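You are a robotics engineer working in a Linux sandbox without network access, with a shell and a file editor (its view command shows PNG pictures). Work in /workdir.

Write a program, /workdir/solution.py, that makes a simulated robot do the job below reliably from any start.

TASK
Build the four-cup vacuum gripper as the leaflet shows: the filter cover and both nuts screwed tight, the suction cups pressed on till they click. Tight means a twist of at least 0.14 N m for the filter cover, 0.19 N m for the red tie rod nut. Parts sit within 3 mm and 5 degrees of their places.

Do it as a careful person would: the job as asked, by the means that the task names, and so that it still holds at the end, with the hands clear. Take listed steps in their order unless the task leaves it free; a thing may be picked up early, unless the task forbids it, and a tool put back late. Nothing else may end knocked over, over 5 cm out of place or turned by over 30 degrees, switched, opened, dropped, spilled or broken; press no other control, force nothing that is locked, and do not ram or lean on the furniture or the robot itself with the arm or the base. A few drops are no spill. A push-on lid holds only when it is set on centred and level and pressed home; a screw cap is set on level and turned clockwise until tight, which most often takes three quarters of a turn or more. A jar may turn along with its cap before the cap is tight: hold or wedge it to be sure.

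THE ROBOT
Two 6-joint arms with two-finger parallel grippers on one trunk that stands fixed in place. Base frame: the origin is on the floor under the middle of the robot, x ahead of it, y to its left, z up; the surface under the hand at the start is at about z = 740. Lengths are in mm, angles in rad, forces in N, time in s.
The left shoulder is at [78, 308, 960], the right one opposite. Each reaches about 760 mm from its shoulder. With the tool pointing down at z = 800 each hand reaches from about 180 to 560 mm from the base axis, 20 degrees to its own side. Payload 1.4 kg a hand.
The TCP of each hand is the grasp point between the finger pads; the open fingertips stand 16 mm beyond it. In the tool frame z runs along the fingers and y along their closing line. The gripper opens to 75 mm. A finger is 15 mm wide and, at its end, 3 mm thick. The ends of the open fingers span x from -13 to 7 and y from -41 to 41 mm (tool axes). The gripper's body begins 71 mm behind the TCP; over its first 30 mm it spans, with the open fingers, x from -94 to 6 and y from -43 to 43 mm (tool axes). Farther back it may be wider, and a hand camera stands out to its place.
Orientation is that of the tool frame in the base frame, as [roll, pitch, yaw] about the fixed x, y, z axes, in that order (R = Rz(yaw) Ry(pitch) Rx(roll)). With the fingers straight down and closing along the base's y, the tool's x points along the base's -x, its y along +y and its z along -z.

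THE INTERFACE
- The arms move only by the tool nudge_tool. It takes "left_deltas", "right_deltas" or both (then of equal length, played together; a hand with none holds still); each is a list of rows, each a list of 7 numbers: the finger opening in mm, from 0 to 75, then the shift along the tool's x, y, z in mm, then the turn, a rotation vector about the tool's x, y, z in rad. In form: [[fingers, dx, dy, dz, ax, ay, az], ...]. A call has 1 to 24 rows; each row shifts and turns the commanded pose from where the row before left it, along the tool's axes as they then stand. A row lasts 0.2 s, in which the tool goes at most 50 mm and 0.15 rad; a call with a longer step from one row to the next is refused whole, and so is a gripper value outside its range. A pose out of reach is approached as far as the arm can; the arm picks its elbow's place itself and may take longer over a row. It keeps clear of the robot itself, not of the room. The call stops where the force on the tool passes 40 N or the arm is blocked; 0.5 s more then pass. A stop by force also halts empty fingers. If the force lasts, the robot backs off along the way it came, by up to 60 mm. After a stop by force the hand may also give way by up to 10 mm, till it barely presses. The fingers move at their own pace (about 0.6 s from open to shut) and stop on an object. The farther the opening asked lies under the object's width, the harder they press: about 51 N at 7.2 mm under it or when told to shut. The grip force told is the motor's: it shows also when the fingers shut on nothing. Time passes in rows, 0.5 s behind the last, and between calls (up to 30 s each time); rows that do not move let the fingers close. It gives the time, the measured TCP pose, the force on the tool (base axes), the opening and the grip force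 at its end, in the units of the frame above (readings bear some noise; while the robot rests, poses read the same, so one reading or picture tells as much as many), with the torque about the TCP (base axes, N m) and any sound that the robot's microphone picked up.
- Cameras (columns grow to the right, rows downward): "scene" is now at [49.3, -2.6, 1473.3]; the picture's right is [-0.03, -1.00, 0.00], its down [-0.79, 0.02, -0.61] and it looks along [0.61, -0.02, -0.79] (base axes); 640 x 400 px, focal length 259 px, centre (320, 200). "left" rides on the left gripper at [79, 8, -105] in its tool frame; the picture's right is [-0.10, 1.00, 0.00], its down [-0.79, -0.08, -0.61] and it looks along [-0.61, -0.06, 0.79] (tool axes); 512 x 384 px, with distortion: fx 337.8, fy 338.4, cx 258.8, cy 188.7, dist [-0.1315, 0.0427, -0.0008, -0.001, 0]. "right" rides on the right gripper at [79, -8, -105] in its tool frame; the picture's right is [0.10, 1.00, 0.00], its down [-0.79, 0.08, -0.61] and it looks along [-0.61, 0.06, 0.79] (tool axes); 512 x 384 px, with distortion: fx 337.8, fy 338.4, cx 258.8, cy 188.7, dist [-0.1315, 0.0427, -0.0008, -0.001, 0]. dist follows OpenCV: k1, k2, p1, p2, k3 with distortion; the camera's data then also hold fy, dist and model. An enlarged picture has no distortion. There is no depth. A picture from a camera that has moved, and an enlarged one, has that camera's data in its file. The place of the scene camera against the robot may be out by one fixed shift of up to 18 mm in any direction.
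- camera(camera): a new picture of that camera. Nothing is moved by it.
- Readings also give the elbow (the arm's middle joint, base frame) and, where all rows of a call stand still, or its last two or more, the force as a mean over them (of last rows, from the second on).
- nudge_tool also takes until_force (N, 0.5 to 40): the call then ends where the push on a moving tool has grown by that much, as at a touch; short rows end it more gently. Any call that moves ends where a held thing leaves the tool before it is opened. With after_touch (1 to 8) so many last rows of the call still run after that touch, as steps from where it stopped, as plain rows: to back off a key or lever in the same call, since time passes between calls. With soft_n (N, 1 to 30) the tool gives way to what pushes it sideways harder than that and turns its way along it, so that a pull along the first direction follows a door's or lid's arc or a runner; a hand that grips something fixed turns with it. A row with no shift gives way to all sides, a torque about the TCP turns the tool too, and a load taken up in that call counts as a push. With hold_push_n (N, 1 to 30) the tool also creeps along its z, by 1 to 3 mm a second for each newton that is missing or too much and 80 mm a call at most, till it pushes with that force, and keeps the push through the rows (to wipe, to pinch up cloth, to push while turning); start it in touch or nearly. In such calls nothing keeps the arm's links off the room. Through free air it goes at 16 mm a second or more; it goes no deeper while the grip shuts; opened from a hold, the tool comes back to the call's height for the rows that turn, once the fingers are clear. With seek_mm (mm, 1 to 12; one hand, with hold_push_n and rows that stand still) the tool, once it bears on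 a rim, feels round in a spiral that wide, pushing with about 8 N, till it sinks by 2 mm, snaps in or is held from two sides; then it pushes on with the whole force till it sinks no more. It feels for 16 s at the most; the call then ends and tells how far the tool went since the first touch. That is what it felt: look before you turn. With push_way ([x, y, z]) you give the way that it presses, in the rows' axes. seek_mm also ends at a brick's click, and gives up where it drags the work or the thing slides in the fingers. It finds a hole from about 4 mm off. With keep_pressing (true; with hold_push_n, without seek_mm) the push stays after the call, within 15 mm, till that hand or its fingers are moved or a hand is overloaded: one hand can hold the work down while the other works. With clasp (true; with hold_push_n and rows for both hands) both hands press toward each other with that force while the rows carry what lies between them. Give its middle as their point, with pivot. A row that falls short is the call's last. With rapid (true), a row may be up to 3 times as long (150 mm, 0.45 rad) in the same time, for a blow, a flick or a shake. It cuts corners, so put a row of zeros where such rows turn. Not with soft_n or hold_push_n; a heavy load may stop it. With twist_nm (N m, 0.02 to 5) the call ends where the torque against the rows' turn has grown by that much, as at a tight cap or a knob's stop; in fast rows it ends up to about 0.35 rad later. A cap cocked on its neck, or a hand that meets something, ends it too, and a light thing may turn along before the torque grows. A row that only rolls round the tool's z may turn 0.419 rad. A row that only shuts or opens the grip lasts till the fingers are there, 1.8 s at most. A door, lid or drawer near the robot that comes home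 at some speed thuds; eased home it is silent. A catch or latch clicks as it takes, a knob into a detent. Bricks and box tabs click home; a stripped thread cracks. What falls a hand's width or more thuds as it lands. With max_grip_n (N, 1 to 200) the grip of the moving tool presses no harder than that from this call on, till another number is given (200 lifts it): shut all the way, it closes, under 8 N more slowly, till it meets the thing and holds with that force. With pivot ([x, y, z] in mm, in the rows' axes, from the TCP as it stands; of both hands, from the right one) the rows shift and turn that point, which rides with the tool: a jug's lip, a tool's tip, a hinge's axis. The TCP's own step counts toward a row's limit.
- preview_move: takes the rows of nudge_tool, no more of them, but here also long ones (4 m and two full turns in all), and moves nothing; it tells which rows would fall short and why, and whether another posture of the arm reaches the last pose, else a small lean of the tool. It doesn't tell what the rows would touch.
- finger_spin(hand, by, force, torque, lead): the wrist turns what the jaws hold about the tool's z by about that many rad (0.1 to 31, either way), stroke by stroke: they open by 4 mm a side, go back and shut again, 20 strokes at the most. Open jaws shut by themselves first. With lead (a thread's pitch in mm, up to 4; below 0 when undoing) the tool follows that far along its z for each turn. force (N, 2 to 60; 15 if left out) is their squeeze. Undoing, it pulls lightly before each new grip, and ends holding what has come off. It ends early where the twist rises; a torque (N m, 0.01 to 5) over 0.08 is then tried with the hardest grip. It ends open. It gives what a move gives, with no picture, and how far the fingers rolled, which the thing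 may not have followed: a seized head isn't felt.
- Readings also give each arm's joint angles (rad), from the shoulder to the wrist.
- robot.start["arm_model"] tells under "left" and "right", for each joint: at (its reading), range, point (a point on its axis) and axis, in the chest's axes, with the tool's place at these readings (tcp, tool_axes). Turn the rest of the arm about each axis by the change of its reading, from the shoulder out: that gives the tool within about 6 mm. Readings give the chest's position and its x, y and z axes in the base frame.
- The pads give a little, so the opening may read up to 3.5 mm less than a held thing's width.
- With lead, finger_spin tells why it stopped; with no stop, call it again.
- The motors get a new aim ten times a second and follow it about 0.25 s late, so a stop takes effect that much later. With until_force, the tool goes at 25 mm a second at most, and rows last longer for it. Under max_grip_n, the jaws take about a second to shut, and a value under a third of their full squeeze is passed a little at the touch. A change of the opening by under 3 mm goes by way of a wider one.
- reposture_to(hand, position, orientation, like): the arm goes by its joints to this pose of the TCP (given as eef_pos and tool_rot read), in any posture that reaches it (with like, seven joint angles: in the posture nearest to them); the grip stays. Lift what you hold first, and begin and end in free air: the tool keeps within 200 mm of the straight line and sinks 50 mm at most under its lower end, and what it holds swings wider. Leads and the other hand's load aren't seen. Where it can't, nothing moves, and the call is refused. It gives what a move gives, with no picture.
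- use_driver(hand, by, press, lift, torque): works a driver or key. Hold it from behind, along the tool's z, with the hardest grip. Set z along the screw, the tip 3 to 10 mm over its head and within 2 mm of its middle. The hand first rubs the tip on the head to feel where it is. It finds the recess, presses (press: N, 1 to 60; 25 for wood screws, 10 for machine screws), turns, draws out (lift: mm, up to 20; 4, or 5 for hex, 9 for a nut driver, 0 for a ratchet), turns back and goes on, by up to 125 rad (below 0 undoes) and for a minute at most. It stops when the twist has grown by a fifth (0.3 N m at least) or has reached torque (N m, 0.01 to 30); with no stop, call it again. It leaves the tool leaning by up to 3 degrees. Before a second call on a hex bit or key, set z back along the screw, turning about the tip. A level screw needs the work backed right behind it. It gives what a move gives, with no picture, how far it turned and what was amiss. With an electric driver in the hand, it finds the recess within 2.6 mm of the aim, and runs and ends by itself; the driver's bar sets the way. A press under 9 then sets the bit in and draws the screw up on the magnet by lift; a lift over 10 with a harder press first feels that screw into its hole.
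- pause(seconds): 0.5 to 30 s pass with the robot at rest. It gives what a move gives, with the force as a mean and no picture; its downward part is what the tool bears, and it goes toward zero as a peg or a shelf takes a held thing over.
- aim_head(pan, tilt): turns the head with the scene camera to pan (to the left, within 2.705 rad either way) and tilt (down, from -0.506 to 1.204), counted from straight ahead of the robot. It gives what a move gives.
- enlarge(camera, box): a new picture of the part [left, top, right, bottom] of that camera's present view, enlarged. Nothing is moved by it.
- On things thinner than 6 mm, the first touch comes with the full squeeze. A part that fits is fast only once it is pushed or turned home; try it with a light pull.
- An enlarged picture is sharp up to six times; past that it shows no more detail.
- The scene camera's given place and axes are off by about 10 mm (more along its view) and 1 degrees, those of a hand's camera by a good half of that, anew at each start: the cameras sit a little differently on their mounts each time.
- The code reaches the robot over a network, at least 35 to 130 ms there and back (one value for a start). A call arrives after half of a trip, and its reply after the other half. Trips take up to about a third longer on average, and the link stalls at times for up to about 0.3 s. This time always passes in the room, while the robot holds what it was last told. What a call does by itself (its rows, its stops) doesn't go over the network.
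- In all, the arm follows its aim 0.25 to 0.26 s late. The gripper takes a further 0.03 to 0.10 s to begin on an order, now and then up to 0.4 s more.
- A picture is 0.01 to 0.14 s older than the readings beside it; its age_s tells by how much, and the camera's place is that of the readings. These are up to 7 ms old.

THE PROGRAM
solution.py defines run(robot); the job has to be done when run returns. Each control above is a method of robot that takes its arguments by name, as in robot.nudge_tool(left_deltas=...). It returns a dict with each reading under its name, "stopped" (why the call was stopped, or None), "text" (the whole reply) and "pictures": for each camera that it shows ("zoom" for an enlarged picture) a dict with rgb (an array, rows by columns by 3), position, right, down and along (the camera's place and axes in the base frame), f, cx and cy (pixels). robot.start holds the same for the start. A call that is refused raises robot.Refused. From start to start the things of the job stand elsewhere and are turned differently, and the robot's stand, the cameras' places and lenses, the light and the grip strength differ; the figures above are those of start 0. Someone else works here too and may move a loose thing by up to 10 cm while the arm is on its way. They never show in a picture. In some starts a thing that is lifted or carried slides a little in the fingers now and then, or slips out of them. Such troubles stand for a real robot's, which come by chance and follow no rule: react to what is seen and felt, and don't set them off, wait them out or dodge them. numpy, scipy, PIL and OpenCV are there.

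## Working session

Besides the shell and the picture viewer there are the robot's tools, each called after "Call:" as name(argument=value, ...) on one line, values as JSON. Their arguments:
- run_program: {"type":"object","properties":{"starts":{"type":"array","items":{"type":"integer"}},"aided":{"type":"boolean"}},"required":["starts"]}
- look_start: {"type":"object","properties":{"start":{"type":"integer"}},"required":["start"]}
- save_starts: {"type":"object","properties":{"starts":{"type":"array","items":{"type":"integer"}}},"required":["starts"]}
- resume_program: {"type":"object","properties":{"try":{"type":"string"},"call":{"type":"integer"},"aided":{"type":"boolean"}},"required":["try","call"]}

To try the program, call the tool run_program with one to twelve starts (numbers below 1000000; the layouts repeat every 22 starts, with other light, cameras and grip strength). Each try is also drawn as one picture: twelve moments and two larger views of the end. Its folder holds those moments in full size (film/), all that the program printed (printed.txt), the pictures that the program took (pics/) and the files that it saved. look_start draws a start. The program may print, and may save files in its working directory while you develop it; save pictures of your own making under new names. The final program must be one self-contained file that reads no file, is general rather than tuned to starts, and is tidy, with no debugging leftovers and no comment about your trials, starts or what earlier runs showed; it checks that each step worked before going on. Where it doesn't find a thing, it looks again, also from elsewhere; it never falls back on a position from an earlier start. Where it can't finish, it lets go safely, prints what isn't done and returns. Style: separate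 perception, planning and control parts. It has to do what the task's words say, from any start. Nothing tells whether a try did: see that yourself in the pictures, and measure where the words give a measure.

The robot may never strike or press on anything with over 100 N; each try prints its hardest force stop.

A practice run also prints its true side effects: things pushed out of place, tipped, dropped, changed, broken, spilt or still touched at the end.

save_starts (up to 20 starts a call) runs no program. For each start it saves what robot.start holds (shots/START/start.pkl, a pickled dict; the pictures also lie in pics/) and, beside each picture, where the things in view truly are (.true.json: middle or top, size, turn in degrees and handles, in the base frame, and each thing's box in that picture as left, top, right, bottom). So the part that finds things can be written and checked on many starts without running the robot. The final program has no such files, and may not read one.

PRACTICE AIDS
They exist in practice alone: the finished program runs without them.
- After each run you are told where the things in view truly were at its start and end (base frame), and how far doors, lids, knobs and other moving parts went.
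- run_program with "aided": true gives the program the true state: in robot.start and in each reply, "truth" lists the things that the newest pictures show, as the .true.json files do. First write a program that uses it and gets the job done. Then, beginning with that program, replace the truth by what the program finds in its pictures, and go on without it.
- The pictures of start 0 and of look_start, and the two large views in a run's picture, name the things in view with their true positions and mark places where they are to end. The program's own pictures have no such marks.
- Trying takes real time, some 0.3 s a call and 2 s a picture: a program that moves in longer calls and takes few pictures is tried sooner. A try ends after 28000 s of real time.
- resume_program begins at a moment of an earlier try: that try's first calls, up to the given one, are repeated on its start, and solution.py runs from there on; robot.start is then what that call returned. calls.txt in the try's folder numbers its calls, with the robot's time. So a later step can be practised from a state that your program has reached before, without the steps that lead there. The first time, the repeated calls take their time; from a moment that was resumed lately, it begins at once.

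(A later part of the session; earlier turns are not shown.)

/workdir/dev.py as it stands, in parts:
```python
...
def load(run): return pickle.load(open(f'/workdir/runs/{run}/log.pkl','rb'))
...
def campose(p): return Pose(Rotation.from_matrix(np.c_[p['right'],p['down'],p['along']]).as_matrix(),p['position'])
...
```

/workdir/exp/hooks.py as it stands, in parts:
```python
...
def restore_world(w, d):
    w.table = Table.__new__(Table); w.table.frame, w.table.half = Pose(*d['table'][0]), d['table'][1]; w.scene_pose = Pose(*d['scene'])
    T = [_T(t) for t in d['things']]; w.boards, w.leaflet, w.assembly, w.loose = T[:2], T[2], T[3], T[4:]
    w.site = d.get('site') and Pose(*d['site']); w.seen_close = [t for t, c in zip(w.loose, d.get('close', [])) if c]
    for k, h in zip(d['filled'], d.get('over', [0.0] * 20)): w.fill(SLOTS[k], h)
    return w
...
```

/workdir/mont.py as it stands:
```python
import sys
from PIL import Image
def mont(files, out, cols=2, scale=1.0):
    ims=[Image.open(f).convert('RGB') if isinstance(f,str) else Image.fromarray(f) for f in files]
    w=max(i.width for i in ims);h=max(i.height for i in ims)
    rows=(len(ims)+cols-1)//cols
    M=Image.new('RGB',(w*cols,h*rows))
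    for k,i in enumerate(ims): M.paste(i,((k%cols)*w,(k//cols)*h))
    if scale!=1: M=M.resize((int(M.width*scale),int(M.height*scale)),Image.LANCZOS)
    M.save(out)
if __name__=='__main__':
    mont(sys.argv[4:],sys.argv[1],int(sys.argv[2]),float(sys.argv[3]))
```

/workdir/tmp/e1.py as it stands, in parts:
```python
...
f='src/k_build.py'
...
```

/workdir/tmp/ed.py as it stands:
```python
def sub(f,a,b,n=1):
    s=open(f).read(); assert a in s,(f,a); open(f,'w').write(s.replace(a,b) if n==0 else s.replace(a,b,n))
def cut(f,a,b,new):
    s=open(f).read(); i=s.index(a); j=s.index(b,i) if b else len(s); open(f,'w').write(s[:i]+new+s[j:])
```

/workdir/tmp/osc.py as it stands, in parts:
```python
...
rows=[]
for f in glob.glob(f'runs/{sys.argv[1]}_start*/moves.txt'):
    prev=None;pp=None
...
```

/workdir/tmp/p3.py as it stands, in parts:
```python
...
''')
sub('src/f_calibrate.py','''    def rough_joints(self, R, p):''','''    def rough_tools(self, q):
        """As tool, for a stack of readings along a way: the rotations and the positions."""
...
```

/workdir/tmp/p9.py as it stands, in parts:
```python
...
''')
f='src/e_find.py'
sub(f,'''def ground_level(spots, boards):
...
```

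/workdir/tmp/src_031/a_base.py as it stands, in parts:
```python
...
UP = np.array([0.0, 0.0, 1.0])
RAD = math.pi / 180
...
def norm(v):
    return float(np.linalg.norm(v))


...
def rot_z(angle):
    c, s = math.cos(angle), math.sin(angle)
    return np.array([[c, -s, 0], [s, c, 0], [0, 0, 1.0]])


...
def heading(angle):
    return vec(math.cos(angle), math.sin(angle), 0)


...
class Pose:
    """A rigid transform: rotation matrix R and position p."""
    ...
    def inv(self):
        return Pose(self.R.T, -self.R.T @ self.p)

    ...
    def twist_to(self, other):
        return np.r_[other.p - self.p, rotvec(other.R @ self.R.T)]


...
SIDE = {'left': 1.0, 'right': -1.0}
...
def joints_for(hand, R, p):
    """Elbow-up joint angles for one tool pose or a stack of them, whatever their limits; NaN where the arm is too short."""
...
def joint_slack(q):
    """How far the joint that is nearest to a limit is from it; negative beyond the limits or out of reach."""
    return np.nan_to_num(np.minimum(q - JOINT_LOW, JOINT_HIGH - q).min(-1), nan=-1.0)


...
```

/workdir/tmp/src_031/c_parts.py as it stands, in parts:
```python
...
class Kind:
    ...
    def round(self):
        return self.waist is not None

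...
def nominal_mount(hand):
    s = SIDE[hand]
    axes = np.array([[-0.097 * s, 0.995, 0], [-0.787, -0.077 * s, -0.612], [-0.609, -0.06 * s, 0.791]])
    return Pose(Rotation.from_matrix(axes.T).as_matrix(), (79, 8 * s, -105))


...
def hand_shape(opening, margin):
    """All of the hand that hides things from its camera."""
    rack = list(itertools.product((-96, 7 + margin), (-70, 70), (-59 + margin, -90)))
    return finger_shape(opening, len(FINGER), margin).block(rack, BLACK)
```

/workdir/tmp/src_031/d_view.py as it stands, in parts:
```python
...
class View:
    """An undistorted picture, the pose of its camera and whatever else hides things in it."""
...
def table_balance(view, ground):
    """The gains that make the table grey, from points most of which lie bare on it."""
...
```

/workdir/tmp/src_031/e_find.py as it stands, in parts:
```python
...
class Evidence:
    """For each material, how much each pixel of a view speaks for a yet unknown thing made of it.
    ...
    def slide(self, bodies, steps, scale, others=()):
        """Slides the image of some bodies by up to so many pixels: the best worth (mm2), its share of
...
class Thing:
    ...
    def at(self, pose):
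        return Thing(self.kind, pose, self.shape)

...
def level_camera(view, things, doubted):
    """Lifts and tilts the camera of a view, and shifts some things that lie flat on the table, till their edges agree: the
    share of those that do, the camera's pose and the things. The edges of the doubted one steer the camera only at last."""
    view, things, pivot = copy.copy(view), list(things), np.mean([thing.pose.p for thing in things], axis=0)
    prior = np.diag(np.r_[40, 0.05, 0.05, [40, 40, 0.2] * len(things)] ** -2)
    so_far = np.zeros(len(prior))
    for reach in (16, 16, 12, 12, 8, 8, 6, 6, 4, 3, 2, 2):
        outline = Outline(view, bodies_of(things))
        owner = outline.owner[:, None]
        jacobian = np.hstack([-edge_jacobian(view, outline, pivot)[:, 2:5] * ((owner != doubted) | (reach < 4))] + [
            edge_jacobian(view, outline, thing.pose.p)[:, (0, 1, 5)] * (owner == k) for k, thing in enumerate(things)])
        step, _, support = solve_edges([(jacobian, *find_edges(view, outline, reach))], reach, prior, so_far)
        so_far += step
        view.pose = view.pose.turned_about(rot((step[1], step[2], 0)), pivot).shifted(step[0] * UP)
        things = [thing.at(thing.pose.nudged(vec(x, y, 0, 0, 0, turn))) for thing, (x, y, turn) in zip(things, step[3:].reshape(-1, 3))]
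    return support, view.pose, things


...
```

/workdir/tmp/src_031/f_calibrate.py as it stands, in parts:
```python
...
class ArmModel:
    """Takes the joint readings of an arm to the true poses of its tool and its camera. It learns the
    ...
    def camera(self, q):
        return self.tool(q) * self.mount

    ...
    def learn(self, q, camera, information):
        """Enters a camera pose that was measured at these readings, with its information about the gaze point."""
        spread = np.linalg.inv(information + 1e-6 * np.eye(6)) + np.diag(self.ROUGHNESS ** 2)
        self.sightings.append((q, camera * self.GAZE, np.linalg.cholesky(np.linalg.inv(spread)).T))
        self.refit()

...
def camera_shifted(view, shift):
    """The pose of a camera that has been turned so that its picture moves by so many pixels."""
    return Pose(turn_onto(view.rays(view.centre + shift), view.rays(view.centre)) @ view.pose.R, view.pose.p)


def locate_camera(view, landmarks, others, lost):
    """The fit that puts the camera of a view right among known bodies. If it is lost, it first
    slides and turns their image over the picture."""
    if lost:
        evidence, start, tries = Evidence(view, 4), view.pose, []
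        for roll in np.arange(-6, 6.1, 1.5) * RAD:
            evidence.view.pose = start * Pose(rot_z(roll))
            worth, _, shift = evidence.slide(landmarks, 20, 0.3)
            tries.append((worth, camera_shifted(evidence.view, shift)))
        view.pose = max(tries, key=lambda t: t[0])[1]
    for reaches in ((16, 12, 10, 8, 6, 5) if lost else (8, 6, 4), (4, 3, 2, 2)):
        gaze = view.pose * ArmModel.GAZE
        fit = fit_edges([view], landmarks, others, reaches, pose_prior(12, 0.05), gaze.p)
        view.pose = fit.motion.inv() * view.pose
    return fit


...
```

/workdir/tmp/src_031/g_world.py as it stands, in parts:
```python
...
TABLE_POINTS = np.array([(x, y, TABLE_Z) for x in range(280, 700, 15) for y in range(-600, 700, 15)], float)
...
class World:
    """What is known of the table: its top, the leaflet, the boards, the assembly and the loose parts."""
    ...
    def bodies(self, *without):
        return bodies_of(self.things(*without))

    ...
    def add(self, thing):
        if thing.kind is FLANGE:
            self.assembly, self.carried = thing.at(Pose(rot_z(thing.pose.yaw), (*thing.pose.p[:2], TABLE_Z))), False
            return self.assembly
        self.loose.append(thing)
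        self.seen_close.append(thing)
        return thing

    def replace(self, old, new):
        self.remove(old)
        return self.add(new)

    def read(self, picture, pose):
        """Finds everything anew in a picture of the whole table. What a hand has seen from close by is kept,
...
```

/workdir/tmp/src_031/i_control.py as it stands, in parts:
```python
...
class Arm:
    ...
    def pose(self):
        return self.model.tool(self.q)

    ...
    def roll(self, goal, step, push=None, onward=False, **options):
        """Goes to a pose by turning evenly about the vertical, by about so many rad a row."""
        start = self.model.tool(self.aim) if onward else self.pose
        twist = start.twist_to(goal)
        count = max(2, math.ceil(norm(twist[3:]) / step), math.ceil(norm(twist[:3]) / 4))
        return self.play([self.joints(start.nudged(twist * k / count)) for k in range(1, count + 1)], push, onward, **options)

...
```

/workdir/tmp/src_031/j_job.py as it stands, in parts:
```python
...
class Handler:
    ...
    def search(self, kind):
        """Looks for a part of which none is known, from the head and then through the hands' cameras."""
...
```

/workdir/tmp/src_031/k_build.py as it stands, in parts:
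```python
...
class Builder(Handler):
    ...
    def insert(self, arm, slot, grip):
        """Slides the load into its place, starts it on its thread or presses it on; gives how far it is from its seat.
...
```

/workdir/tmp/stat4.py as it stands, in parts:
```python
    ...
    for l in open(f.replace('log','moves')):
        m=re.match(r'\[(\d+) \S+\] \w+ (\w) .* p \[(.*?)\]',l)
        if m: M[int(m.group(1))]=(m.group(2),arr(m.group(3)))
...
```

```bash
cd /workdir && ls runs/031_start60/pics | head -60; cat dev.py | head -60; cat tmp/lev.py
```

```text
000_left.json
000_left.png
000_right.json
000_right.png
000_scene.json
000_scene.png
005_scene.json
005_scene.png
006_zoom.json
006_zoom.png
007_zoom.json
007_zoom.png
008_zoom.json
008_zoom.png
009_zoom.json
009_zoom.png
010_zoom.json
010_zoom.png
011_zoom.json
011_zoom.png
012_zoom.json
012_zoom.png
013_zoom.json
013_zoom.png
014_zoom.json
014_zoom.png
015_zoom.json
015_zoom.png
020_zoom.json
020_zoom.png
022_zoom.json
022_zoom.png
023_zoom.json
023_zoom.png
028_zoom.json
028_zoom.png
033_zoom.json
033_zoom.png
038_zoom.json
038_zoom.png
044_zoom.json
044_zoom.png
048_zoom.json
048_zoom.png
052_zoom.json
052_zoom.png
056_zoom.json
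056_zoom.png
060_zoom.json
060_zoom.png
065_zoom.json
065_zoom.png
069_scene.json
069_scene.png
070_zoom.json
070_zoom.png
071_zoom.json
071_zoom.png
072_zoom.json
072_zoom.png
import sys,pickle,glob,os,time
import numpy as np
np.set_printoptions(precision=2,suppress=True,linewidth=200)
for _f in sorted(glob.glob('/workdir/src/*.py')):
    exec(compile(open(_f).read(),_f,'exec'),globals())
from mont import mont
def load(run): return pickle.load(open(f'/workdir/runs/{run}/log.pkl','rb'))
def readpose(r,h): return Pose(Rotation.from_euler('xyz', r[h+'_tool_rot']).as_matrix(), r[h+'_eef_pos'])
def readq(r,h): return np.delete(np.array(r[h+'_joint angles']),2)
def campose(p): return Pose(Rotation.from_matrix(np.c_[p['right'],p['down'],p['along']]).as_matrix(),p['position'])
def draw(view,bodies,others=(),z=1,g=.8,im=None,col=(255,0,255)):
    if im is None:
        im=(255*np.clip(view.rgb/np.percentile(view.rgb,99.5),0,1)**g).astype(np.uint8); im=cv2.resize(im,None,fx=z,fy=z,interpolation=cv2.INTER_CUBIC)
    if bodies:
        o=Outline(view,bodies,others,3)
        for p in (o.pixels+.5)*z-.5: im[int(round(p[1])),int(round(p[0]))]=col
    return im
import io
_h=open('/workdir/exp/hooks.py').read()
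exec(_h[_h.index('KINDS = {'):_h.index('def resumed')])
def rec(f):
    d=pickle.load(open(f,'rb')); w=restore_world(World(0),d['state']); a=d['state']['arms'][d['hand']]; m=restore_model(ArmModel(d['hand']),a)
    v=View(d['picture'],Pose(*d['pose']),a['balance'],[(hand_shape(d['width'],0.7),m.mount.inv())])
    return w,m,v,d,_T(a['load'])
import sys; sys.path.insert(0,'/workdir')
from dev import *
import json
from tmp.scan import scan
def cases():
    for k in range(20): yield f's{k}', k, lambda k=k: scan(k)
    for d in sorted(glob.glob('/workdir/runs/02[25]_start*')):
        def f(d=d):
            pic=pickle.load(open(sorted(glob.glob(d+'/v*_scan.pkl'))[0],'rb'))['picture']; pic['rgb']=pic['rgb'].astype(np.float32)
            j=json.load(open(sorted(glob.glob(d+'/pics/*_scene.json'))[1])); return pic,campose(j)
        if glob.glob(d+'/v*_scan.pkl'): yield d.split('/')[-1], int(d.split('start')[-1])%22, f
def check(name,k,w):
    T=json.load(open(glob.glob(f'/workdir/shots/{k}/pics/*scene*true.json')[0]))['things']
    A=[];B=[]
    for t in w.loose:
        if t.kind.round:
            c=min((vec(*x['centre']) for x in T),key=lambda c:norm(c-t.middle))
            if norm(c-t.middle)<40: A.append(c[:2]);B.append(t.middle[:2])
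    A=np.array(A);B=np.array(B); M=cv2.estimateAffinePartial2D(A,B,ransacReprojThreshold=4)[0]; s=np.hypot(M[0,0],M[1,0])
    r=np.linalg.norm(A@M[:,:2].T+M[:,2]-B,axis=1)
    return f'n {len(A)} scale {s:.4f} med {np.median(r):.1f} p80 {np.percentile(r,80):.1f}'
def wrong(k,w):
    T=json.load(open(glob.glob(f'/workdir/shots/{k}/pics/*scene*true.json')[0]))['things']; A=[];B=[]
    for t in w.loose:
        c=min((vec(*x['centre']) for x in T),key=lambda c:norm(c-t.middle))
        if t.kind.round and norm(c-t.middle)<40: A.append(c[:2]);B.append(t.middle[:2])
    M=cv2.estimateAffinePartial2D(np.array(A),np.array(B),ransacReprojThreshold=4)[0]; out=[]
    for x in T:
        key=[kd for kd in ROUND_KINDS if {'filter element':'element'}.get(kd.name,kd.name.split()[-1]) in x['name'] and (kd is not CUP or 'suction' in x['name'])]
        if key:
            c=np.r_[M[:,:2]@x['centre'][:2]+M[:,2],x['centre'][2]]; d=min([c-t.middle for t in w.parts(key[0])]+[vec(999,0,0)],key=norm)
            if norm(d)>4: out.append(f'{key[0].name}{d.round()}')
    return out
if __name__=='__main__':
    part,parts=int(sys.argv[1]),int(sys.argv[2])
    for i,(name,k,f) in enumerate(cases()):
        if i%parts!=part or (sys.argv[3:] and name not in sys.argv[3:]): continue
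        pic,pose=f(); t0=time.time(); w=World(0); v=w.read(pic,pose); t=pose.twist_to(w.scene_pose)
        sup=[round(fit_edges([v],[x.body],w.bodies(x),(2,),pose_prior(.01,1e-4)).support,2) for x in w.boards+[w.assembly]]
        print(name,'%.0fs'%(time.time()-t0),t[2].round(1),(t[3:5]/RAD).round(2),sup,check(name,k,w),[(kd.name,w.missing(kd)) for kd in ROUND_KINDS+(CARRIER,KEEPER) if w.missing(kd)],wrong(k,w),flush=True)
```

```bash
cd /workdir && cat > tmp/off.py <<'E'
import sys; sys.path.insert(0,'/workdir')
from dev import *
import json,re
A=[];seen=set()
for d in sorted(glob.glob('runs/0[23]*_start*'))[::-1]:
    k=d.split('start')[-1]; f=sorted(glob.glob(d+'/v*_scan.pkl'))
    if k in seen or not f or not os.path.exists(d+'/log.txt'): continue
    m=re.search(r'SURVEY.*TRUE\[(.*?)\]',open(d+'/log.txt').readline())
    if not m: continue
    seen.add(k); t=np.array(m.group(1).split(),float)
    s=pickle.load(open(f[0],'rb'))['state']; sc=Pose(*s['scene']); j=campose(json.load(open(sorted(glob.glob(d+'/pics/*_scene.json'))[1])))
    tw=j.twist_to(sc); A.append(np.r_[t[:2],tw[:3],tw[3:]/RAD])
A=np.array(A); print(len(A)); print(A[np.argsort(-np.linalg.norm(A[:,:2],axis=1))][:8])
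for w in (0,.25,.5,.75,1): e=A[:,:2]+w*A[:,2:4]; print(w,e.std(0),np.linalg.norm(e,axis=1).max())
E
./py tmp/off.py; cat runs/031_start60/calls.txt | head -70 | cut -c1-100 | tail -58; cat runs/031_start60/pics/023_zoom.json
```

```text
45
[[-45.6    9.1   11.66  -1.48   0.98   0.12   0.92  -0.  ]
 [ -6.8  -29.7    0.87   8.55  12.61  -0.67   0.07  -0.  ]
 [-19.4  -22.8    5.34  -9.88  -2.07   0.78   0.42   0.  ]
 [ 21.4  -19.8   -4.52  12.99  -8.9   -1.03  -0.36  -0.  ]
 [ -3.1   27.9    4.18  -3.59  -7.36   0.28   0.33  -0.  ]
 [ -1.7   25.    -0.89 -12.38  -6.12   0.98  -0.07  -0.  ]
 [-11.1   19.9   10.31  -7.81  -5.08   0.62   0.82  -0.  ]
 [ 22.6   -1.    -3.11  -3.78 -24.06   0.3   -0.25  -0.  ]]
0 [12.94 12.37] 46.49913977698942
0.25 [12.18 11.7 ] 43.56731598489907
0.5 [11.56 11.2 ] 40.63661489986219
0.75 [11.1 10.9] 37.70729830119069
1 [10.84 10.81] 35.580240048931785
13 6.3 s enlarge
14 6.4 s enlarge
15 23.1 s nudge_tool
16 24.5 s nudge_tool
17 25.6 s pause
18 25.7 s enlarge
19 26.8 s nudge_tool
20 26.9 s enlarge
21 27.2 s enlarge
22 31.9 s nudge_tool
23 33.0 s pause
24 34.1 s pause
25 34.1 s enlarge
26 40.7 s nudge_tool
27 41.5 s nudge_tool
28 42.5 s pause
29 42.7 s enlarge
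30 49.5 s nudge_tool
31 50.5 s nudge_tool
32 51.5 s pause
33 51.6 s enlarge
34 58.1 s nudge_tool
35 59.9 s nudge_tool
36 60.9 s pause
37 62.1 s pause
38 62.2 s enlarge
39 68.3 s nudge_tool
40 69.3 s pause
41 69.4 s enlarge
42 72.9 s nudge_tool
43 73.9 s pause
44 74.0 s enlarge
45 80.5 s nudge_tool
46 81.5 s pause
47 81.8 s enlarge
48 86.0 s nudge_tool
49 87.1 s pause
50 87.2 s enlarge
51 91.3 s nudge_tool
52 92.4 s pause
53 93.5 s pause
54 93.8 s enlarge
55 97.5 s nudge_tool
56 98.7 s aim_head
57 98.9 s camera
58 99.0 s enlarge
59 99.0 s enlarge
60 99.1 s enlarge
61 99.2 s enlarge
62 99.3 s enlarge
63 99.4 s enlarge
64 99.5 s enlarge
65 99.6 s enlarge
66 99.7 s enlarge
67 99.7 s enlarge
68 111.2 s nudge_tool
69 112.0 s nudge_tool
70 113.1 s aim_head
{"position": [343.0, 189.9, 958.2], "right": [0.7721, 0.635, 0.0253], "down": [0.3998, -0.5162, 0.7574], "along": [0.494, -0.5747, -0.6524], "f": 305.9, "cx": 258.0, "cy": 187.9, "age_s": 0.02}
```

```bash
cd /workdir && cat > tmp/cal.py <<'E'
import sys; sys.path.insert(0,'/workdir')
from dev import *
import json,re
from PIL import Image
def pics(d):
    out=[]; started=False
    P=[np.array(re.search(r" p \[(.*?)\]",l).group(1).replace(',',' ').split(),float) for l in open(d+'/moves.txt')][:200]
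    H=[l.split()[3] for l in open(d+'/moves.txt')][:200]
    for f in sorted(glob.glob(d+'/pics/*.json')):
        j=json.load(open(f))
        if 'scene' in f and started: break
        if 'zoom' in f and 290<j['f']<320:
            started=True; j['rgb']=np.array(Image.open(f[:-4]+'png').convert('RGB')); out.append(j)
    return out
def arms(d):
    res={'left':[],'right':[]}
    for j in pics(d):
        c=campose(j); best=None
        for h in SIDE:
            t=c*nominal_mount(h).inv(); q=joints_for(h,t.R,t.p)
            if not np.isnan(q).any() and (best is None or joint_slack(q)>best[2]) and (h=='right' or not res['right']): best=(h,q,joint_slack(q))
        res[best[0]].append((j,best[1]))
    return res
def shifted(w,s):
    m=Pose(None,(*s,0)); w.boards=[b.at(m*b.pose) for b in w.boards]; w.assembly=w.assembly.at(m*w.assembly.pose); w.leaflet=w.leaflet.at(m*w.leaflet.pose); w.loose=[b.at(m*b.pose) for b in w.loose]; return w
def calib(w,hand,shots,n=4):
    m=ArmModel(hand); bal=np.ones(3); sup=[]
    for j,q in [shots[2]]+shots[3:2+n]:
        v=View(j,m.camera(q),bal,[(hand_shape(75,0.7),m.mount.inv())])
        if not m.sightings:
            bal=table_balance(v,w.ahead(TABLE_POINTS)); v=View(j,v.pose,bal,v.screens)
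        fit=locate_camera(v,w.bodies(w.leaflet),[w.leaflet.body],len(m.sightings)<5); sup.append(round(fit.support,2))
        if fit.support>0.62: m.learn(q,v.pose,fit.information)
    return sup
if __name__=='__main__':
    for k in sys.argv[2:]:
        d='runs/'+k.replace('_','_start'); A=arms(d); s=pickle.load(open(sorted(glob.glob(d+'/v*_scan.pkl'))[0],'rb'))['state']
        t=np.array(re.search(r'SURVEY.*TRUE\[(.*?)\]',open(d+'/log.txt').readline()).group(1).split(),float)[:2]
        for off in eval(sys.argv[1]):
            t0=time.time(); w=shifted(restore_world(World(0),s),t+off); print(k,off,calib(w,'left',A['left']),'%.0fs'%(time.time()-t0),flush=True)
E
./py tmp/cal.py "[(0,0),(20,0),(35,0),(45,-9),(-40,0),(0,40),(0,-40)]" 031_60 031_62
```

```text
Traceback (most recent call last):
  File "/workdir/tmp/cal.py", line 37, in <module>
    d='runs/'+k.replace('_','_start'); A=arms(d); s=pickle.load(open(sorted(glob.glob(d+'/v*_scan.pkl'))[0],'rb'))['state']
                                         ~~~~^^^
  File "/workdir/tmp/cal.py", line 22, in arms
    res[best[0]].append((j,best[1]))
        ~~~~^^^
TypeError: 'NoneType' object is not subscriptable
```

```bash
cd /workdir && grep -n "def nominal_mount" -A8 src/*.py; grep -n "def joints_for" -A32 src/a_base.py; cat > tmp/x.py <<'E'
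from tmp.cal import *
for j in pics('runs/031_start60'):
    c=campose(j); print(c.p,[joints_for(h,(c*nominal_mount(h).inv()).R,(c*nominal_mount(h).inv()).p) for h in SIDE],j['f'])
E
PYTHONPATH=. ./py tmp/x.py
```

```text
src/c_parts.py:169:def nominal_mount(hand):
src/c_parts.py-170-    s = SIDE[hand]
src/c_parts.py-171-    axes = np.array([[-0.097 * s, 0.995, 0], [-0.787, -0.077 * s, -0.612], [-0.609, -0.06 * s, 0.791]])
src/c_parts.py-172-    return Pose(Rotation.from_matrix(axes.T).as_matrix(), (79, 8 * s, -105))
src/c_parts.py-173-
src/c_parts.py-174-
src/c_parts.py-175-def finger_sections(opening, side, margin=0.0):
src/c_parts.py-176-    return [[(x, side * (opening / 2 + y), z + margin)
src/c_parts.py-177-             for x, y in ((near + margin, inner - margin), (near + margin, thick + margin),
176:def joints_for(hand, R, p):
177-    """Elbow-up joint angles for one tool pose or a stack of them, whatever their limits; NaN where the arm is too short."""
178-    s = SIDE[hand]
179-    wrist = R @ (-TOOL_OFFSET, 0, -TOOL_LENGTH) + p - shoulder(hand)
180-    swing = np.arctan2(wrist[..., 1], wrist[..., 0])
181-    cos, sin = np.cos(swing)[..., None], np.sin(swing)[..., None]
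182-    ahead, aside = cos * R[..., 0, :] + sin * R[..., 1, :], cos * R[..., 1, :] - sin * R[..., 0, :]
183-    pitch = np.arctan2(-ahead[..., 2], -R[..., 2, 2])
184-    side_tilt, roll = np.arcsin(np.clip(aside[..., 2], -1, 1)), np.arctan2(-aside[..., 0], aside[..., 1])
185-    x = np.hypot(wrist[..., 0], wrist[..., 1]) - SHOULDER_OUT + WRIST_DROP * np.sin(pitch)
186-    z = wrist[..., 2] + WRIST_DROP * np.cos(pitch)
187-    span, forearm = np.hypot(x, z), math.hypot(*FOREARM)
188-    span = np.where((span > 100) & (span < UPPER_ARM + forearm), span, np.nan)
189-    upper = np.arctan2(x, z) - np.arccos((UPPER_ARM ** 2 + span ** 2 - forearm ** 2) / (2 * UPPER_ARM * span))
190-    lower = math.atan2(FOREARM[1], FOREARM[0]) - np.arctan2(z - UPPER_ARM * np.cos(upper), x - UPPER_ARM * np.sin(upper))
191-    return np.stack([-s * swing, upper, lower - upper + math.pi / 2, wrap(pitch - lower + math.pi / 2),
192-                     s * side_tilt + math.pi / 2, s * roll], axis=-1)
193-
194-
195-def joint_slack(q):
196-    """How far the joint that is nearest to a limit is from it; negative beyond the limits or out of reach."""
197-    return np.nan_to_num(np.minimum(q - JOINT_LOW, JOINT_HIGH - q).min(-1), nan=-1.0)
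198-
199-
200-def giving(hand, q, force):
201-    """How far the soft joints give way under a force at the TCP."""
202-    jacobian = np.array([tool_pose(hand, q + 1e-3 * step).p - tool_pose(hand, q).p for step in np.eye(6)])
203-    return jacobian @ force / JOINT_STIFFNESSTraceback (most recent call last):
  File "/workdir/tmp/x.py", line 1, in <module>
    from tmp.cal import *
  File "/workdir/tmp/cal.py", line 2, in <module>
    from dev import *
  File "/workdir/dev.py", line 5, in <module>
    exec(compile(open(_f).read(),_f,'exec'),globals())
    ~~~~^^^^^^^^^^^^^^^^^^^^^^^^^^^^^^^^^^^^^^^^^^^^^^
  File "/workdir/src/a_base.py", line 8, in <module>
    import cv2
ModuleNotFoundError: No module named 'cv2'
```

```bash
cd /workdir && cat py; sed -i '1i import sys; sys.path.insert(0,"/workdir")' tmp/x.py; ./py tmp/x.py
```

```text
#!/bin/bash
cd /workdir; PYTHONPATH=/workdir:$PYTHONPATH OMP_NUM_THREADS=1 OPENBLAS_NUM_THREADS=1 exec python3 "$@"
[343.  190.3 957.8] [array([ 0.5 ,  0.5 ,  1.62,  0.83,  1.52, -0.28]), array([0.86,  nan,  nan,  nan, 1.78, 1.84])] 305.9
[343.  189.9 958.2] [array([ 0.5 ,  0.5 ,  1.61,  0.83,  1.52, -0.28]), array([0.86,  nan,  nan,  nan, 1.77, 1.84])] 305.9
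[343.  189.9 958.2] [array([ 0.5 ,  0.5 ,  1.61,  0.83,  1.52, -0.28]), array([0.86,  nan,  nan,  nan, 1.77, 1.84])] 305.9
[ 269.3 -129.2  936.1] [array([0.95, 0.86, 0.98, 1.39, 2.06, 1.76]), array([0.66, 0.25, 1.98, 0.42, 1.51, 0.09])] 305.9
[535.1 337.4 934.1] [array([ 0.08,  0.78,  1.13,  1.32,  1.08, -1.77]), array([0.91,  nan,  nan,  nan, 1.75, 2.97])] 305.9
[ 465.1   48.5 1078.6] [array([0.27, 0.6 , 1.28, 1.15, 1.18, 1.86]), array([ 0.85,   nan,   nan,   nan,  1.83, -0.47])] 305.9
[ 480.3   82.9 1082.2] [array([ 0.77,  0.7 ,  1.1 ,  1.33,  1.98, -1.58]), array([ 0.76,  0.52,  1.41,  0.8 ,  1.56, -2.98])] 305.9
[364.4 330.3 961.2] [array([-0.12,  0.55,  1.53,  0.87,  1.61,  0.13]), array([1.  ,  nan,  nan,  nan, 1.69, 0.93])] 305.9
[355.8 -19.7 938.1] [array([0.64, 0.66, 1.32, 1.22, 2.07, 1.71]), array([ 0.77,  0.76,  1.19,  0.7 ,  1.44, -0.05])] 305.9
[ 509.4  232.8 1076.4] [array([ 0.45,  0.57,  1.33,  1.21,  1.98, -1.65]), array([ 0.85,   nan,   nan,   nan,  1.49, -3.12])] 305.9
[391.2 613.  937.7] [array([-0.59,  0.69,  1.27,  1.21,  1.07, -1.64]), array([1.17,  nan,  nan,  nan, 1.97, 2.48])] 305.9
[224.1 219.5 937.3] [array([ 0.34, -0.09,  2.34,  0.42,  1.73,  0.31]), array([1.12,  nan,  nan,  nan, 2.02, 1.26])] 305.9
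```

```bash
cd /workdir && python3 - <<'E'
s=open('tmp/cal.py').read()
a=s.index('def arms(d)'); b=s.index('def shifted')
s=s[:a]+'''def arms(d):
    out=[]
    for j in pics(d)[:7]:
        t=campose(j)*nominal_mount('left').inv(); out.append((j,joints_for('left',t.R,t.p)))
    return {'left':out}
'''+s[b:]
open('tmp/cal.py','w').write(s)
E
./py tmp/cal.py "[(0,0),(20,0),(35,0),(45,-9),(-40,0),(0,40),(0,-40)]" 031_60 031_62
```

```text
031_60 (0, 0) [0.77, 0.78, 0.78, 0.85] 5s
031_60 (20, 0) [0.76, 0.78, 0.78, 0.85] 4s
031_60 (35, 0) [0.49, 0.33, 0.4, 0.59] 4s
031_60 (45, -9) [0.33, 0.33, 0.3, 0.56] 4s
031_60 (-40, 0) [0.45, 0.39, 0.62, 0.84] 4s
031_60 (0, 40) [0.33, 0.28, 0.32, 0.79] 4s
031_60 (0, -40) [0.45, 0.34, 0.29, 0.73] 4s
031_62 (0, 0) [0.76, 0.8, 0.78, 0.78] 4s
031_62 (20, 0) [0.76, 0.8, 0.78, 0.78] 4s
031_62 (35, 0) [0.7, 0.8, 0.78, 0.78] 4s
031_62 (45, -9) [0.69, 0.8, 0.78, 0.78] 4s
031_62 (-40, 0) [0.72, 0.67, 0.78, 0.78] 4s
031_62 (0, 40) [0.59, 0.31, 0.25, 0.33] 4s
031_62 (0, -40) [0.4, 0.6, 0.6, 0.38] 4s
```

```bash
cd /workdir && cat > tmp/x.py <<'E'
import sys; sys.path.insert(0,'/workdir')
from tmp.ed import *
cut('src/f_calibrate.py','def locate_camera(','    for reaches in ((16','''def locate_camera(view, landmarks, others, lost):
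    """The fit that puts the camera of a view right among known bodies. If it is lost, it first
    slides their image over the picture, as seen from places round about and with some roll."""
    evidence = lost and Evidence(view, 4)

    def slid(pose):
        evidence.view.pose = pose
        worth, _, shift = evidence.slide(landmarks, 20, 0.3)
        return worth, camera_shifted(evidence.view, shift)

    for spacing, rolls in [(32, (-4.5, -1.5, 1.5, 4.5)), (16, (-1.5, 0, 1.5))] * lost:
        shifts = [0 * UP] + [spacing * heading(k * math.pi / 3) for k in range(6)]
        guesses = [view.pose.shifted(shift) * Pose(rot_z(roll * RAD)) for shift in shifts for roll in rolls]
        view.pose = max(map(slid, guesses), key=lambda t: t[0])[1]
''')
sub('src/e_find.py','''    return support, view.pose, things
''','''    back = (start - view.pose.p) * (1, 1, 0)
    return support, view.pose.shifted(back), [thing.at(thing.pose.shifted(back)) for thing in things]
''')
sub('src/e_find.py','''    so_far = np.zeros(len(prior))
    for reach in (16, 16, 12''','''    start, so_far = view.pose.p, np.zeros(len(prior))
    for reach in (16, 16, 12''')
E
cat tmp/ed.py; ./py tmp/x.py; sed -n '/def locate_camera/,/return fit/p' src/f_calibrate.py; ./py tmp/cal.py "[(0,0),(35,0),(45,-9),(-40,0),(0,40),(0,-40),(35,35),(-35,-35)]" 031_60 > tmp/o1 & ./py tmp/cal.py "[(0,0),(35,0),(45,-9),(-40,0),(0,40),(0,-40),(35,35),(-35,-35)]" 031_62; wait; cat tmp/o1
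```

```text
def sub(f,a,b,n=1):
    s=open(f).read(); assert a in s,(f,a); open(f,'w').write(s.replace(a,b) if n==0 else s.replace(a,b,n))
def cut(f,a,b,new):
    s=open(f).read(); i=s.index(a); j=s.index(b,i) if b else len(s); open(f,'w').write(s[:i]+new+s[j:])
def locate_camera(view, landmarks, others, lost):
    """The fit that puts the camera of a view right among known bodies. If it is lost, it first
    slides their image over the picture, as seen from places round about and with some roll."""
    evidence = lost and Evidence(view, 4)

    def slid(pose):
        evidence.view.pose = pose
        worth, _, shift = evidence.slide(landmarks, 20, 0.3)
        return worth, camera_shifted(evidence.view, shift)

    for spacing, rolls in [(32, (-4.5, -1.5, 1.5, 4.5)), (16, (-1.5, 0, 1.5))] * lost:
        shifts = [0 * UP] + [spacing * heading(k * math.pi / 3) for k in range(6)]
        guesses = [view.pose.shifted(shift) * Pose(rot_z(roll * RAD)) for shift in shifts for roll in rolls]
        view.pose = max(map(slid, guesses), key=lambda t: t[0])[1]
    for reaches in ((16, 12, 10, 8, 6, 5) if lost else (8, 6, 4), (4, 3, 2, 2)):
        gaze = view.pose * ArmModel.GAZE
        fit = fit_edges([view], landmarks, others, reaches, pose_prior(12, 0.05), gaze.p)
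        view.pose = fit.motion.inv() * view.pose
    return fit
031_62 (0, 0) [0.76, 0.8, 0.78, 0.78] 14s
031_62 (35, 0) [0.76, 0.8, 0.78, 0.79] 14s
031_62 (45, -9) [0.76, 0.8, 0.78, 0.78] 14s
031_62 (-40, 0) [0.76, 0.8, 0.78, 0.78] 15s
031_62 (0, 40) [0.76, 0.8, 0.78, 0.79] 16s
031_62 (0, -40) [0.72, 0.79, 0.78, 0.79] 16s
031_62 (35, 35) [0.76, 0.57, 0.78, 0.78] 16s
031_62 (-35, -35) [0.76, 0.79, 0.78, 0.78] 16s
031_60 (0, 0) [0.77, 0.78, 0.78, 0.85] 14s
031_60 (35, 0) [0.77, 0.78, 0.78, 0.85] 14s
031_60 (45, -9) [0.77, 0.78, 0.78, 0.85] 14s
031_60 (-40, 0) [0.77, 0.78, 0.78, 0.63] 16s
031_60 (0, 40) [0.77, 0.78, 0.78, 0.85] 16s
031_60 (0, -40) [0.77, 0.78, 0.78, 0.64] 17s
031_60 (35, 35) [0.77, 0.78, 0.78, 0.85] 16s
031_60 (-35, -35) [0.77, 0.78, 0.78, 0.68] 16s
```

```bash
cd /workdir && grep -n -E "SURVEY|SETBACK|PLAN|sight spring|SITE|CHECK|calibrated" runs/031_start87/log.txt | cut -c1-200 | awk 'NR<12 || /spring|SETBACK|DRAG/' | head -70; tail -5 runs/031_start87/printed.txt
```

```text
1:[26 25s] SURVEY missing [] 
2:[80 134s] calibrated 13 [1.01 0.49 1.26 0.85 0.85 1.22 1.13 1.36 1.01 2.01 1.04 1.11 1.74]
3:[105 159s] SURVEY missing [] 
4:[105 159s] CHECKPOINT ready
5:[105 159s] SITE [291.65 475.03 740.  ] 127 ['filter element']
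6:[105 159s] PLAN filter element [327.18 481.93 752.98] l dir0 lean0 sl0 op33 > l dir15 lean0 sl0 op33 1.0 final
13:[128 206s] PLAN flange [257.48 418.48 796.  ] l dir-51 lean18 sl18 op55 > l dir127 lean18 sl18 op55 0.1 final
20:[151 249s] CHECKPOINT before filter element 0.0
21:[151 249s] PLAN filter element [-124.91  691.18  753.84] l dir15 lean0 sl1 op33 > l dir15 lean0 sl0 op33 0.0 final
33:[182 297s] CHECKPOINT before filter cover 0.0
34:[182 297s] PLAN filter cover [-70.29 607.78 759.75] l dir15 lean0 sl0 op48 > l dir75 lean0 sl0 op42 0.8 final
144:[451 741s] CHECKPOINT before spring -40.0
145:[451 741s] PLAN spring [426.22 126.75 758.  ] l dir0 lean0 sl0 op34 > l dir75 lean0 sl0 op34 0.0 final
146:[454 748s] sight spring 0.57 0.39 [ 0.6  -0.5  -0.01] [ 0.2 -0.2  0. ] TRUE[-16.8   0.8   0. ] tilt0 yaw15.0
157:[478 782s] CHECKPOINT before spring 40.0
158:[478 782s] PLAN spring [419.41 484.11 750.  ] l dir-45 lean0 sl0 op34 > l dir-45 lean0 sl0 op34 0.0 final
159:[481 789s] sight spring 0.53 0.4 [ 2.13 -0.95 -0.02] [-0.2 -0.5  0. ] TRUE[-11.5   0.8   0. ] tilt0 yaw139.0
199:[583 931s] SETBACK the spring does not go into its place
202:[596 950s] sight spring 0.51 0.34 [3.12 0.44 0.01] [ 0.4 -0.2  0. ] TRUE[-6.9  6.8 -0. ] tilt0 yaw-163.0
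204:[621 974s] PLAN spring [-122.08  690.2   750.01] l dir15 lean-6 sl-6 op34 > l dir-15 lean-6 sl-6 op34 0.1 final
205:[624 985s] sight spring 0.46 0.23 [-1.16  0.11 -0.  ] [-0.5  0.  -0.1] TRUE[-5.8  6.6 -0. ] tilt0 yaw-163.0
216:[648 1020s] CHECKPOINT before spring -120.0
217:[648 1020s] PLAN spring [523.34  19.23 748.69] l dir-41 lean42 sl-49 op34 > l dir30 lean-36 sl-36 op34 2.4 stop
218:[651 1027s] sight spring 0.62 0.34 [ 1.8  -1.22 -0.61] [1.1 1.3 0.5] TRUE[-20.1   2.1   0.6] tilt90 yaw-131.0
223:[672 1063s] sight spring 0.51 0.48 [ 1.1   0.58 -0.  ] [-0. -0.  0.] TRUE[-4.4  9.9  0. ] tilt180 yaw-64.0
224:[672 1063s] PLAN spring [-193.65  680.15  750.  ] l dir30 lean0 sl0 op34 > l dir-75 lean0 sl0 op34 0.0 final
225:[675 1067s] sight spring 0.56 0.13 [0.29 1.   0.01] [-0.2 -0.7  0. ] TRUE[-4.5  8.8 -0. ] tilt180 yaw-64.0
240:[710 1119s] CHECKPOINT before spring 120.0
241:[710 1119s] PLAN DRAG [794.9  366.27 748.73] left 0.0 [-84.85 -84.85   0.  ] [ 0.78 -0.21 -0.59] [710.05 281.42 748.73] 112 0 drag
242:[713 1127s] sight spring 0.49 0.37 [-2.32 -3.54  0.63] [-5.  -2.  -0.6] TRUE[-14.7  -2.7   1.6] tilt0 yaw-124.0
245:[747 1173s] PLAN DRAG [765.63 338.14 748.7 ] left 0.0 [-120.    0.    0.] [ 0.72  0.19 -0.67] [645.63 338.14 748.7 ] 112 0 drag
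246:[751 1189s] sight spring 0.0 0.0 [-10666.47  14744.16 -23884.96] [ 84.7 -57.5 -85.1] TRUE[ 10159.2 -14560.   23942.3] tilt0 yaw164.0
247:[751 1189s] SETBACK the spring is not where it was
249:[777 1217s] PLAN DRAG [764.79 337.87 748.73] left 0.0 [-120.    0.    0.] [ 0.72  0.19 -0.67] [644.79 337.87 748.73] -67 0 drag
250:[782 1234s] sight spring 0.38 0.13 [-1.46  0.87 -0.12] [ 0.7  0.3 -1.1] TRUE[-14.5  -5.8   0.3] tilt90 yaw-75.0
251:[782 1234s] SETBACK the spring is not where it was
253:[808 1261s] PLAN DRAG [765.26 338.07 748.7 ] left 0.0 [-120.    0.    0.] [ 0.72  0.19 -0.67] [645.26 338.07 748.7 ] -67 0 drag
254:[813 1278s] sight spring 0.33 0.16 [-3.82  0.36  0.32] [-2.6 -1.1 -1.4] TRUE[-12.7  -5.5   0.5] tilt90 yaw-75.0
255:[813 1278s] SETBACK the spring is not where it was
257:[839 1306s] PLAN DRAG [765.7  338.2  748.71] left 0.0 [-120.    0.    0.] [ 0.72  0.19 -0.67] [645.7  338.2  748.71] 112 0 drag
258:[843 1323s] sight spring 0.38 0.18 [-2.14  0.91  0.2 ] [-1.1 -0.4  0.7] TRUE[-14.4  -6.1   0.3] tilt90 yaw-75.0
259:[843 1323s] SETBACK the spring is not where it was
261:[869 1352s] PLAN DRAG [765.66 338.12 748.7 ] left 0.0 [-120.    0.    0.] [ 0.72  0.19 -0.67] [645.66 338.12 748.7 ] 112 0 drag
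262:[873 1368s] sight spring 0.4 0.16 [-2.23  0.75  0.06] [-0.7 -0.3  0.5] TRUE[-14.3  -5.8   0.4] tilt90 yaw-75.0
263:[873 1368s] SETBACK the spring is not where it was
265:[899 1396s] PLAN DRAG [765.23 337.93 748.7 ] left 0.0 [-120.    0.    0.] [ 0.72  0.19 -0.67] [645.23 337.93 748.7 ] 112 0 drag
266:[903 1412s] sight spring 0.35 0.16 [-3.67  0.87  0.78] [-4.7 -1.8 -0.7] TRUE[-12.7  -5.8   0.4] tilt90 yaw-75.0
267:[903 1412s] SETBACK the spring is not where it was
269:[929 1440s] PLAN DRAG [765.67 338.16 748.7 ] left 0.0 [-120.    0.    0.] [ 0.72  0.19 -0.67] [645.67 338.16 748.7 ] 112 0 drag
270:[933 1456s] sight spring 0.31 0.17 [-4.19 -0.22  0.5 ] [-3.1 -1.2 -1.4] TRUE[-12.7  -5.    0.4] tilt90 yaw-75.0
271:[933 1456s] SETBACK the spring is not where it was
Setback: the spring is not where it was.
Setback: the spring is not where it was.
Setback: the spring is not where it was.
This step has failed too often.
Not done: spring, plunger, plunger, plunger, plunger, keeper bar, nut, nut, suction cup, suction cup, suction cup, suction cup.
```

```bash
cd /workdir && grep -n -E "SURVEY|SETBACK|PLAN|sight spring|SITE|CHECK|calibrated" runs/031_start109/log.txt | cut -c1-200 | awk 'NR<12 || /spring|SETBACK|DRAG/' | head -70; tail -12 runs/031_start109/printed.txt
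```

```text
1:[26 25s] SURVEY missing [] 
2:[83 151s] calibrated 14 [0.83 0.73 1.56 1.19 0.98 1.42 0.94 1.3  1.96 1.02 2.12 0.81 1.64 3.12]
3:[108 177s] SURVEY missing [] 
4:[108 177s] CHECKPOINT ready
5:[108 177s] SITE [319.41 411.75 740.  ] 123 ['filter element']
6:[108 177s] PLAN filter element [315.52 462.63 752.99] l dir0 lean0 sl0 op33 > l dir15 lean0 sl0 op33 1.0 final
13:[132 227s] PLAN flange [245.1  400.14 796.  ] l dir-52 lean18 sl18 op55 > l dir-57 lean18 sl18 op55 0.1 final
20:[154 263s] CHECKPOINT before filter element 0.0
21:[154 263s] PLAN filter element [-135.64  685.24  753.03] l dir15 lean0 sl0 op33 > l dir0 lean0 sl0 op33 0.0 final
33:[184 310s] CHECKPOINT before filter cover 0.0
34:[184 310s] PLAN filter cover [-80.35 593.03 759.76] l dir15 lean0 sl0 op48 > l dir75 lean0 sl0 op38 0.8 final
128:[418 691s] SETBACK the arm was stopped on its way: stopped in row 8 (left hand): the held thing left the tool; the commanded pose is now the measured one
141:[470 768s] CHECKPOINT before spring -40.0
142:[470 768s] PLAN spring [410.3  106.53 758.  ] l dir0 lean0 sl0 op34 > l dir-60 lean0 sl0 op34 0.0 final
143:[474 775s] sight spring 0.62 0.47 [-0.62  0.99  0.  ] [ 0.   0.3 -0. ] TRUE[ 0.3 19.5 -0. ] tilt0 yaw15.0
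154:[499 810s] CHECKPOINT before spring 40.0
155:[499 810s] PLAN spring [407.83 463.75 750.  ] l dir-45 lean0 sl0 op28 > l dir90 lean0 sl0 op34 0.2 final
156:[502 814s] sight spring 0.54 0.58 [ 0.7  -0.1  -0.01] [-0.3 -0.1 -0. ] TRUE[ 1.5 20.3  0. ] tilt0 yaw139.0
167:[527 851s] CHECKPOINT before spring -120.0
168:[527 851s] PLAN spring [506.08  -1.88 748.67] l dir-41 lean42 sl-49 op28 > l dir30 lean-36 sl-36 op34 2.6 stop
169:[531 860s] sight spring 0.72 0.49 [-2.42  2.02 -0.71] [ 1.5  1.7 -0.2] TRUE[ 1.3 19.8  0.6] tilt90 yaw-131.0
174:[551 898s] sight spring 0.54 0.47 [ 0.08  0.83 -0.  ] [-0.2 -0.   0. ] TRUE[ 2.9 21.6  0. ] tilt180 yaw-60.0
175:[551 898s] PLAN spring [-209.92  665.35  750.  ] l dir30 lean0 sl0 op34 > l dir90 lean0 sl0 op34 0.0 final
176:[554 902s] sight spring 0.54 0.31 [-0.69 -0.46 -0.  ] [ 0.1 -0.4  0.2] TRUE[ 3.7 22.1  0. ] tilt180 yaw-60.0
215:[650 1035s] CHECKPOINT before spring 120.0
216:[650 1035s] PLAN DRAG [778.22 340.83 750.  ] left 0.0 [-70.   0.   0.] [ 0.84  0.22 -0.5 ] [708.22 340.83 750.  ] 0 0 drag
217:[655 1048s] sight spring 0.51 0.51 [-4.05  2.96 -0.01] [-0.4 -0.2  0. ] TRUE[ 3.9 16.1  0. ] tilt0 yaw-124.0
219:[688 1091s] PLAN DRAG [749.04 363.88 748.7 ] left 0.0 [-70.   0.   0.] [ 0.75  0.43 -0.5 ] [679.04 363.88 748.7 ] 111 0 drag
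220:[692 1108s] sight spring 0.34 0.21 [-6.54  2.8   0.3 ] [-1.2 -0.4 -4.7] TRUE[ 7.7 17.1  0.2] tilt90 yaw103.0
221:[692 1108s] SETBACK the spring is not where it was
223:[718 1136s] PLAN DRAG [749.17 363.97 748.69] left 0.0 [-70.   0.   0.] [ 0.75  0.43 -0.5 ] [679.17 363.97 748.69] 111 0 drag
224:[722 1152s] sight spring 0.36 0.19 [-6.84  1.93  0.22] [-1.2 -0.4 -5.3] TRUE[ 7.8 17.8  0.3] tilt90 yaw103.0
225:[722 1152s] SETBACK the spring is not where it was
227:[748 1180s] PLAN DRAG [749.23 364.   748.7 ] left 0.0 [-70.   0.   0.] [ 0.75  0.43 -0.5 ] [679.23 364.   748.7 ] 111 0 drag
228:[752 1196s] sight spring 0.39 0.24 [-7.05  2.44  0.42] [-2.6 -0.9 -9.7] TRUE[ 7.2 17.1  0.4] tilt90 yaw103.0
231:[786 1240s] PLAN DRAG [746.05 362.76 748.67] left 0.0 [-70.   0.   0.] [ 0.7   0.4  -0.59] [676.05 362.76 748.67] 111 0 drag
232:[791 1258s] sight spring 0.44 0.23 [-2.44  3.07  0.83] [-4.7 -1.8 -3.4] TRUE[ 4.8 18.   0.4] tilt90 yaw102.0
238:[828 1306s] PLAN DRAG [749.32 364.21 748.72] left 0.0 [-70.   0.   0.] [ 0.75  0.43 -0.5 ] [679.32 364.21 748.72] 112 0 drag
239:[833 1324s] sight spring 0.4 0.22 [-7.55  1.71  0.97] [-5.1 -2.  -3. ] TRUE[ 5.7 16.9  0.3] tilt90 yaw102.0
241:[866 1366s] PLAN DRAG [745.92 363.67 748.73] left 0.0 [-70.   0.   0.] [ 0.7   0.4  -0.59] [675.92 363.67 748.73] 18 0 drag
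242:[871 1383s] sight spring 0.59 0.43 [-4.95  3.04  0.17] [-0.4  1.8  0.1] TRUE[ 6.  16.3  0.4] tilt90 yaw102.0
    self.survey()
    ~~~~~~~~~~~^^
  File "solution.py", line 2290, in survey
    view = self.world.read(*(self.scan_around(*in_view) if in_view else self.rig.scan_table()))
                             ~~~~~~~~~~~~~~~~^^^^^^^^^^
  File "solution.py", line 2303, in scan_around
    return merge(*pictures, limbs), pose
           ~~~~~^^^^^^^^^^^^^^^^^^
  File "solution.py", line 666, in merge
    gain, later = np.median((first['rgb'][..., 1] + 1) / (second['rgb'][..., 1] + 1)), gaps[1] > gaps[0]
                            ~~~~~~~~~~~~~~~~~~~~~~~~~~~^~~~~~~~~~~~~~~~~~~~~~~~~~~~~
ValueError: operands could not be broadcast together with shapes (676,2224) (680,2224) 
```

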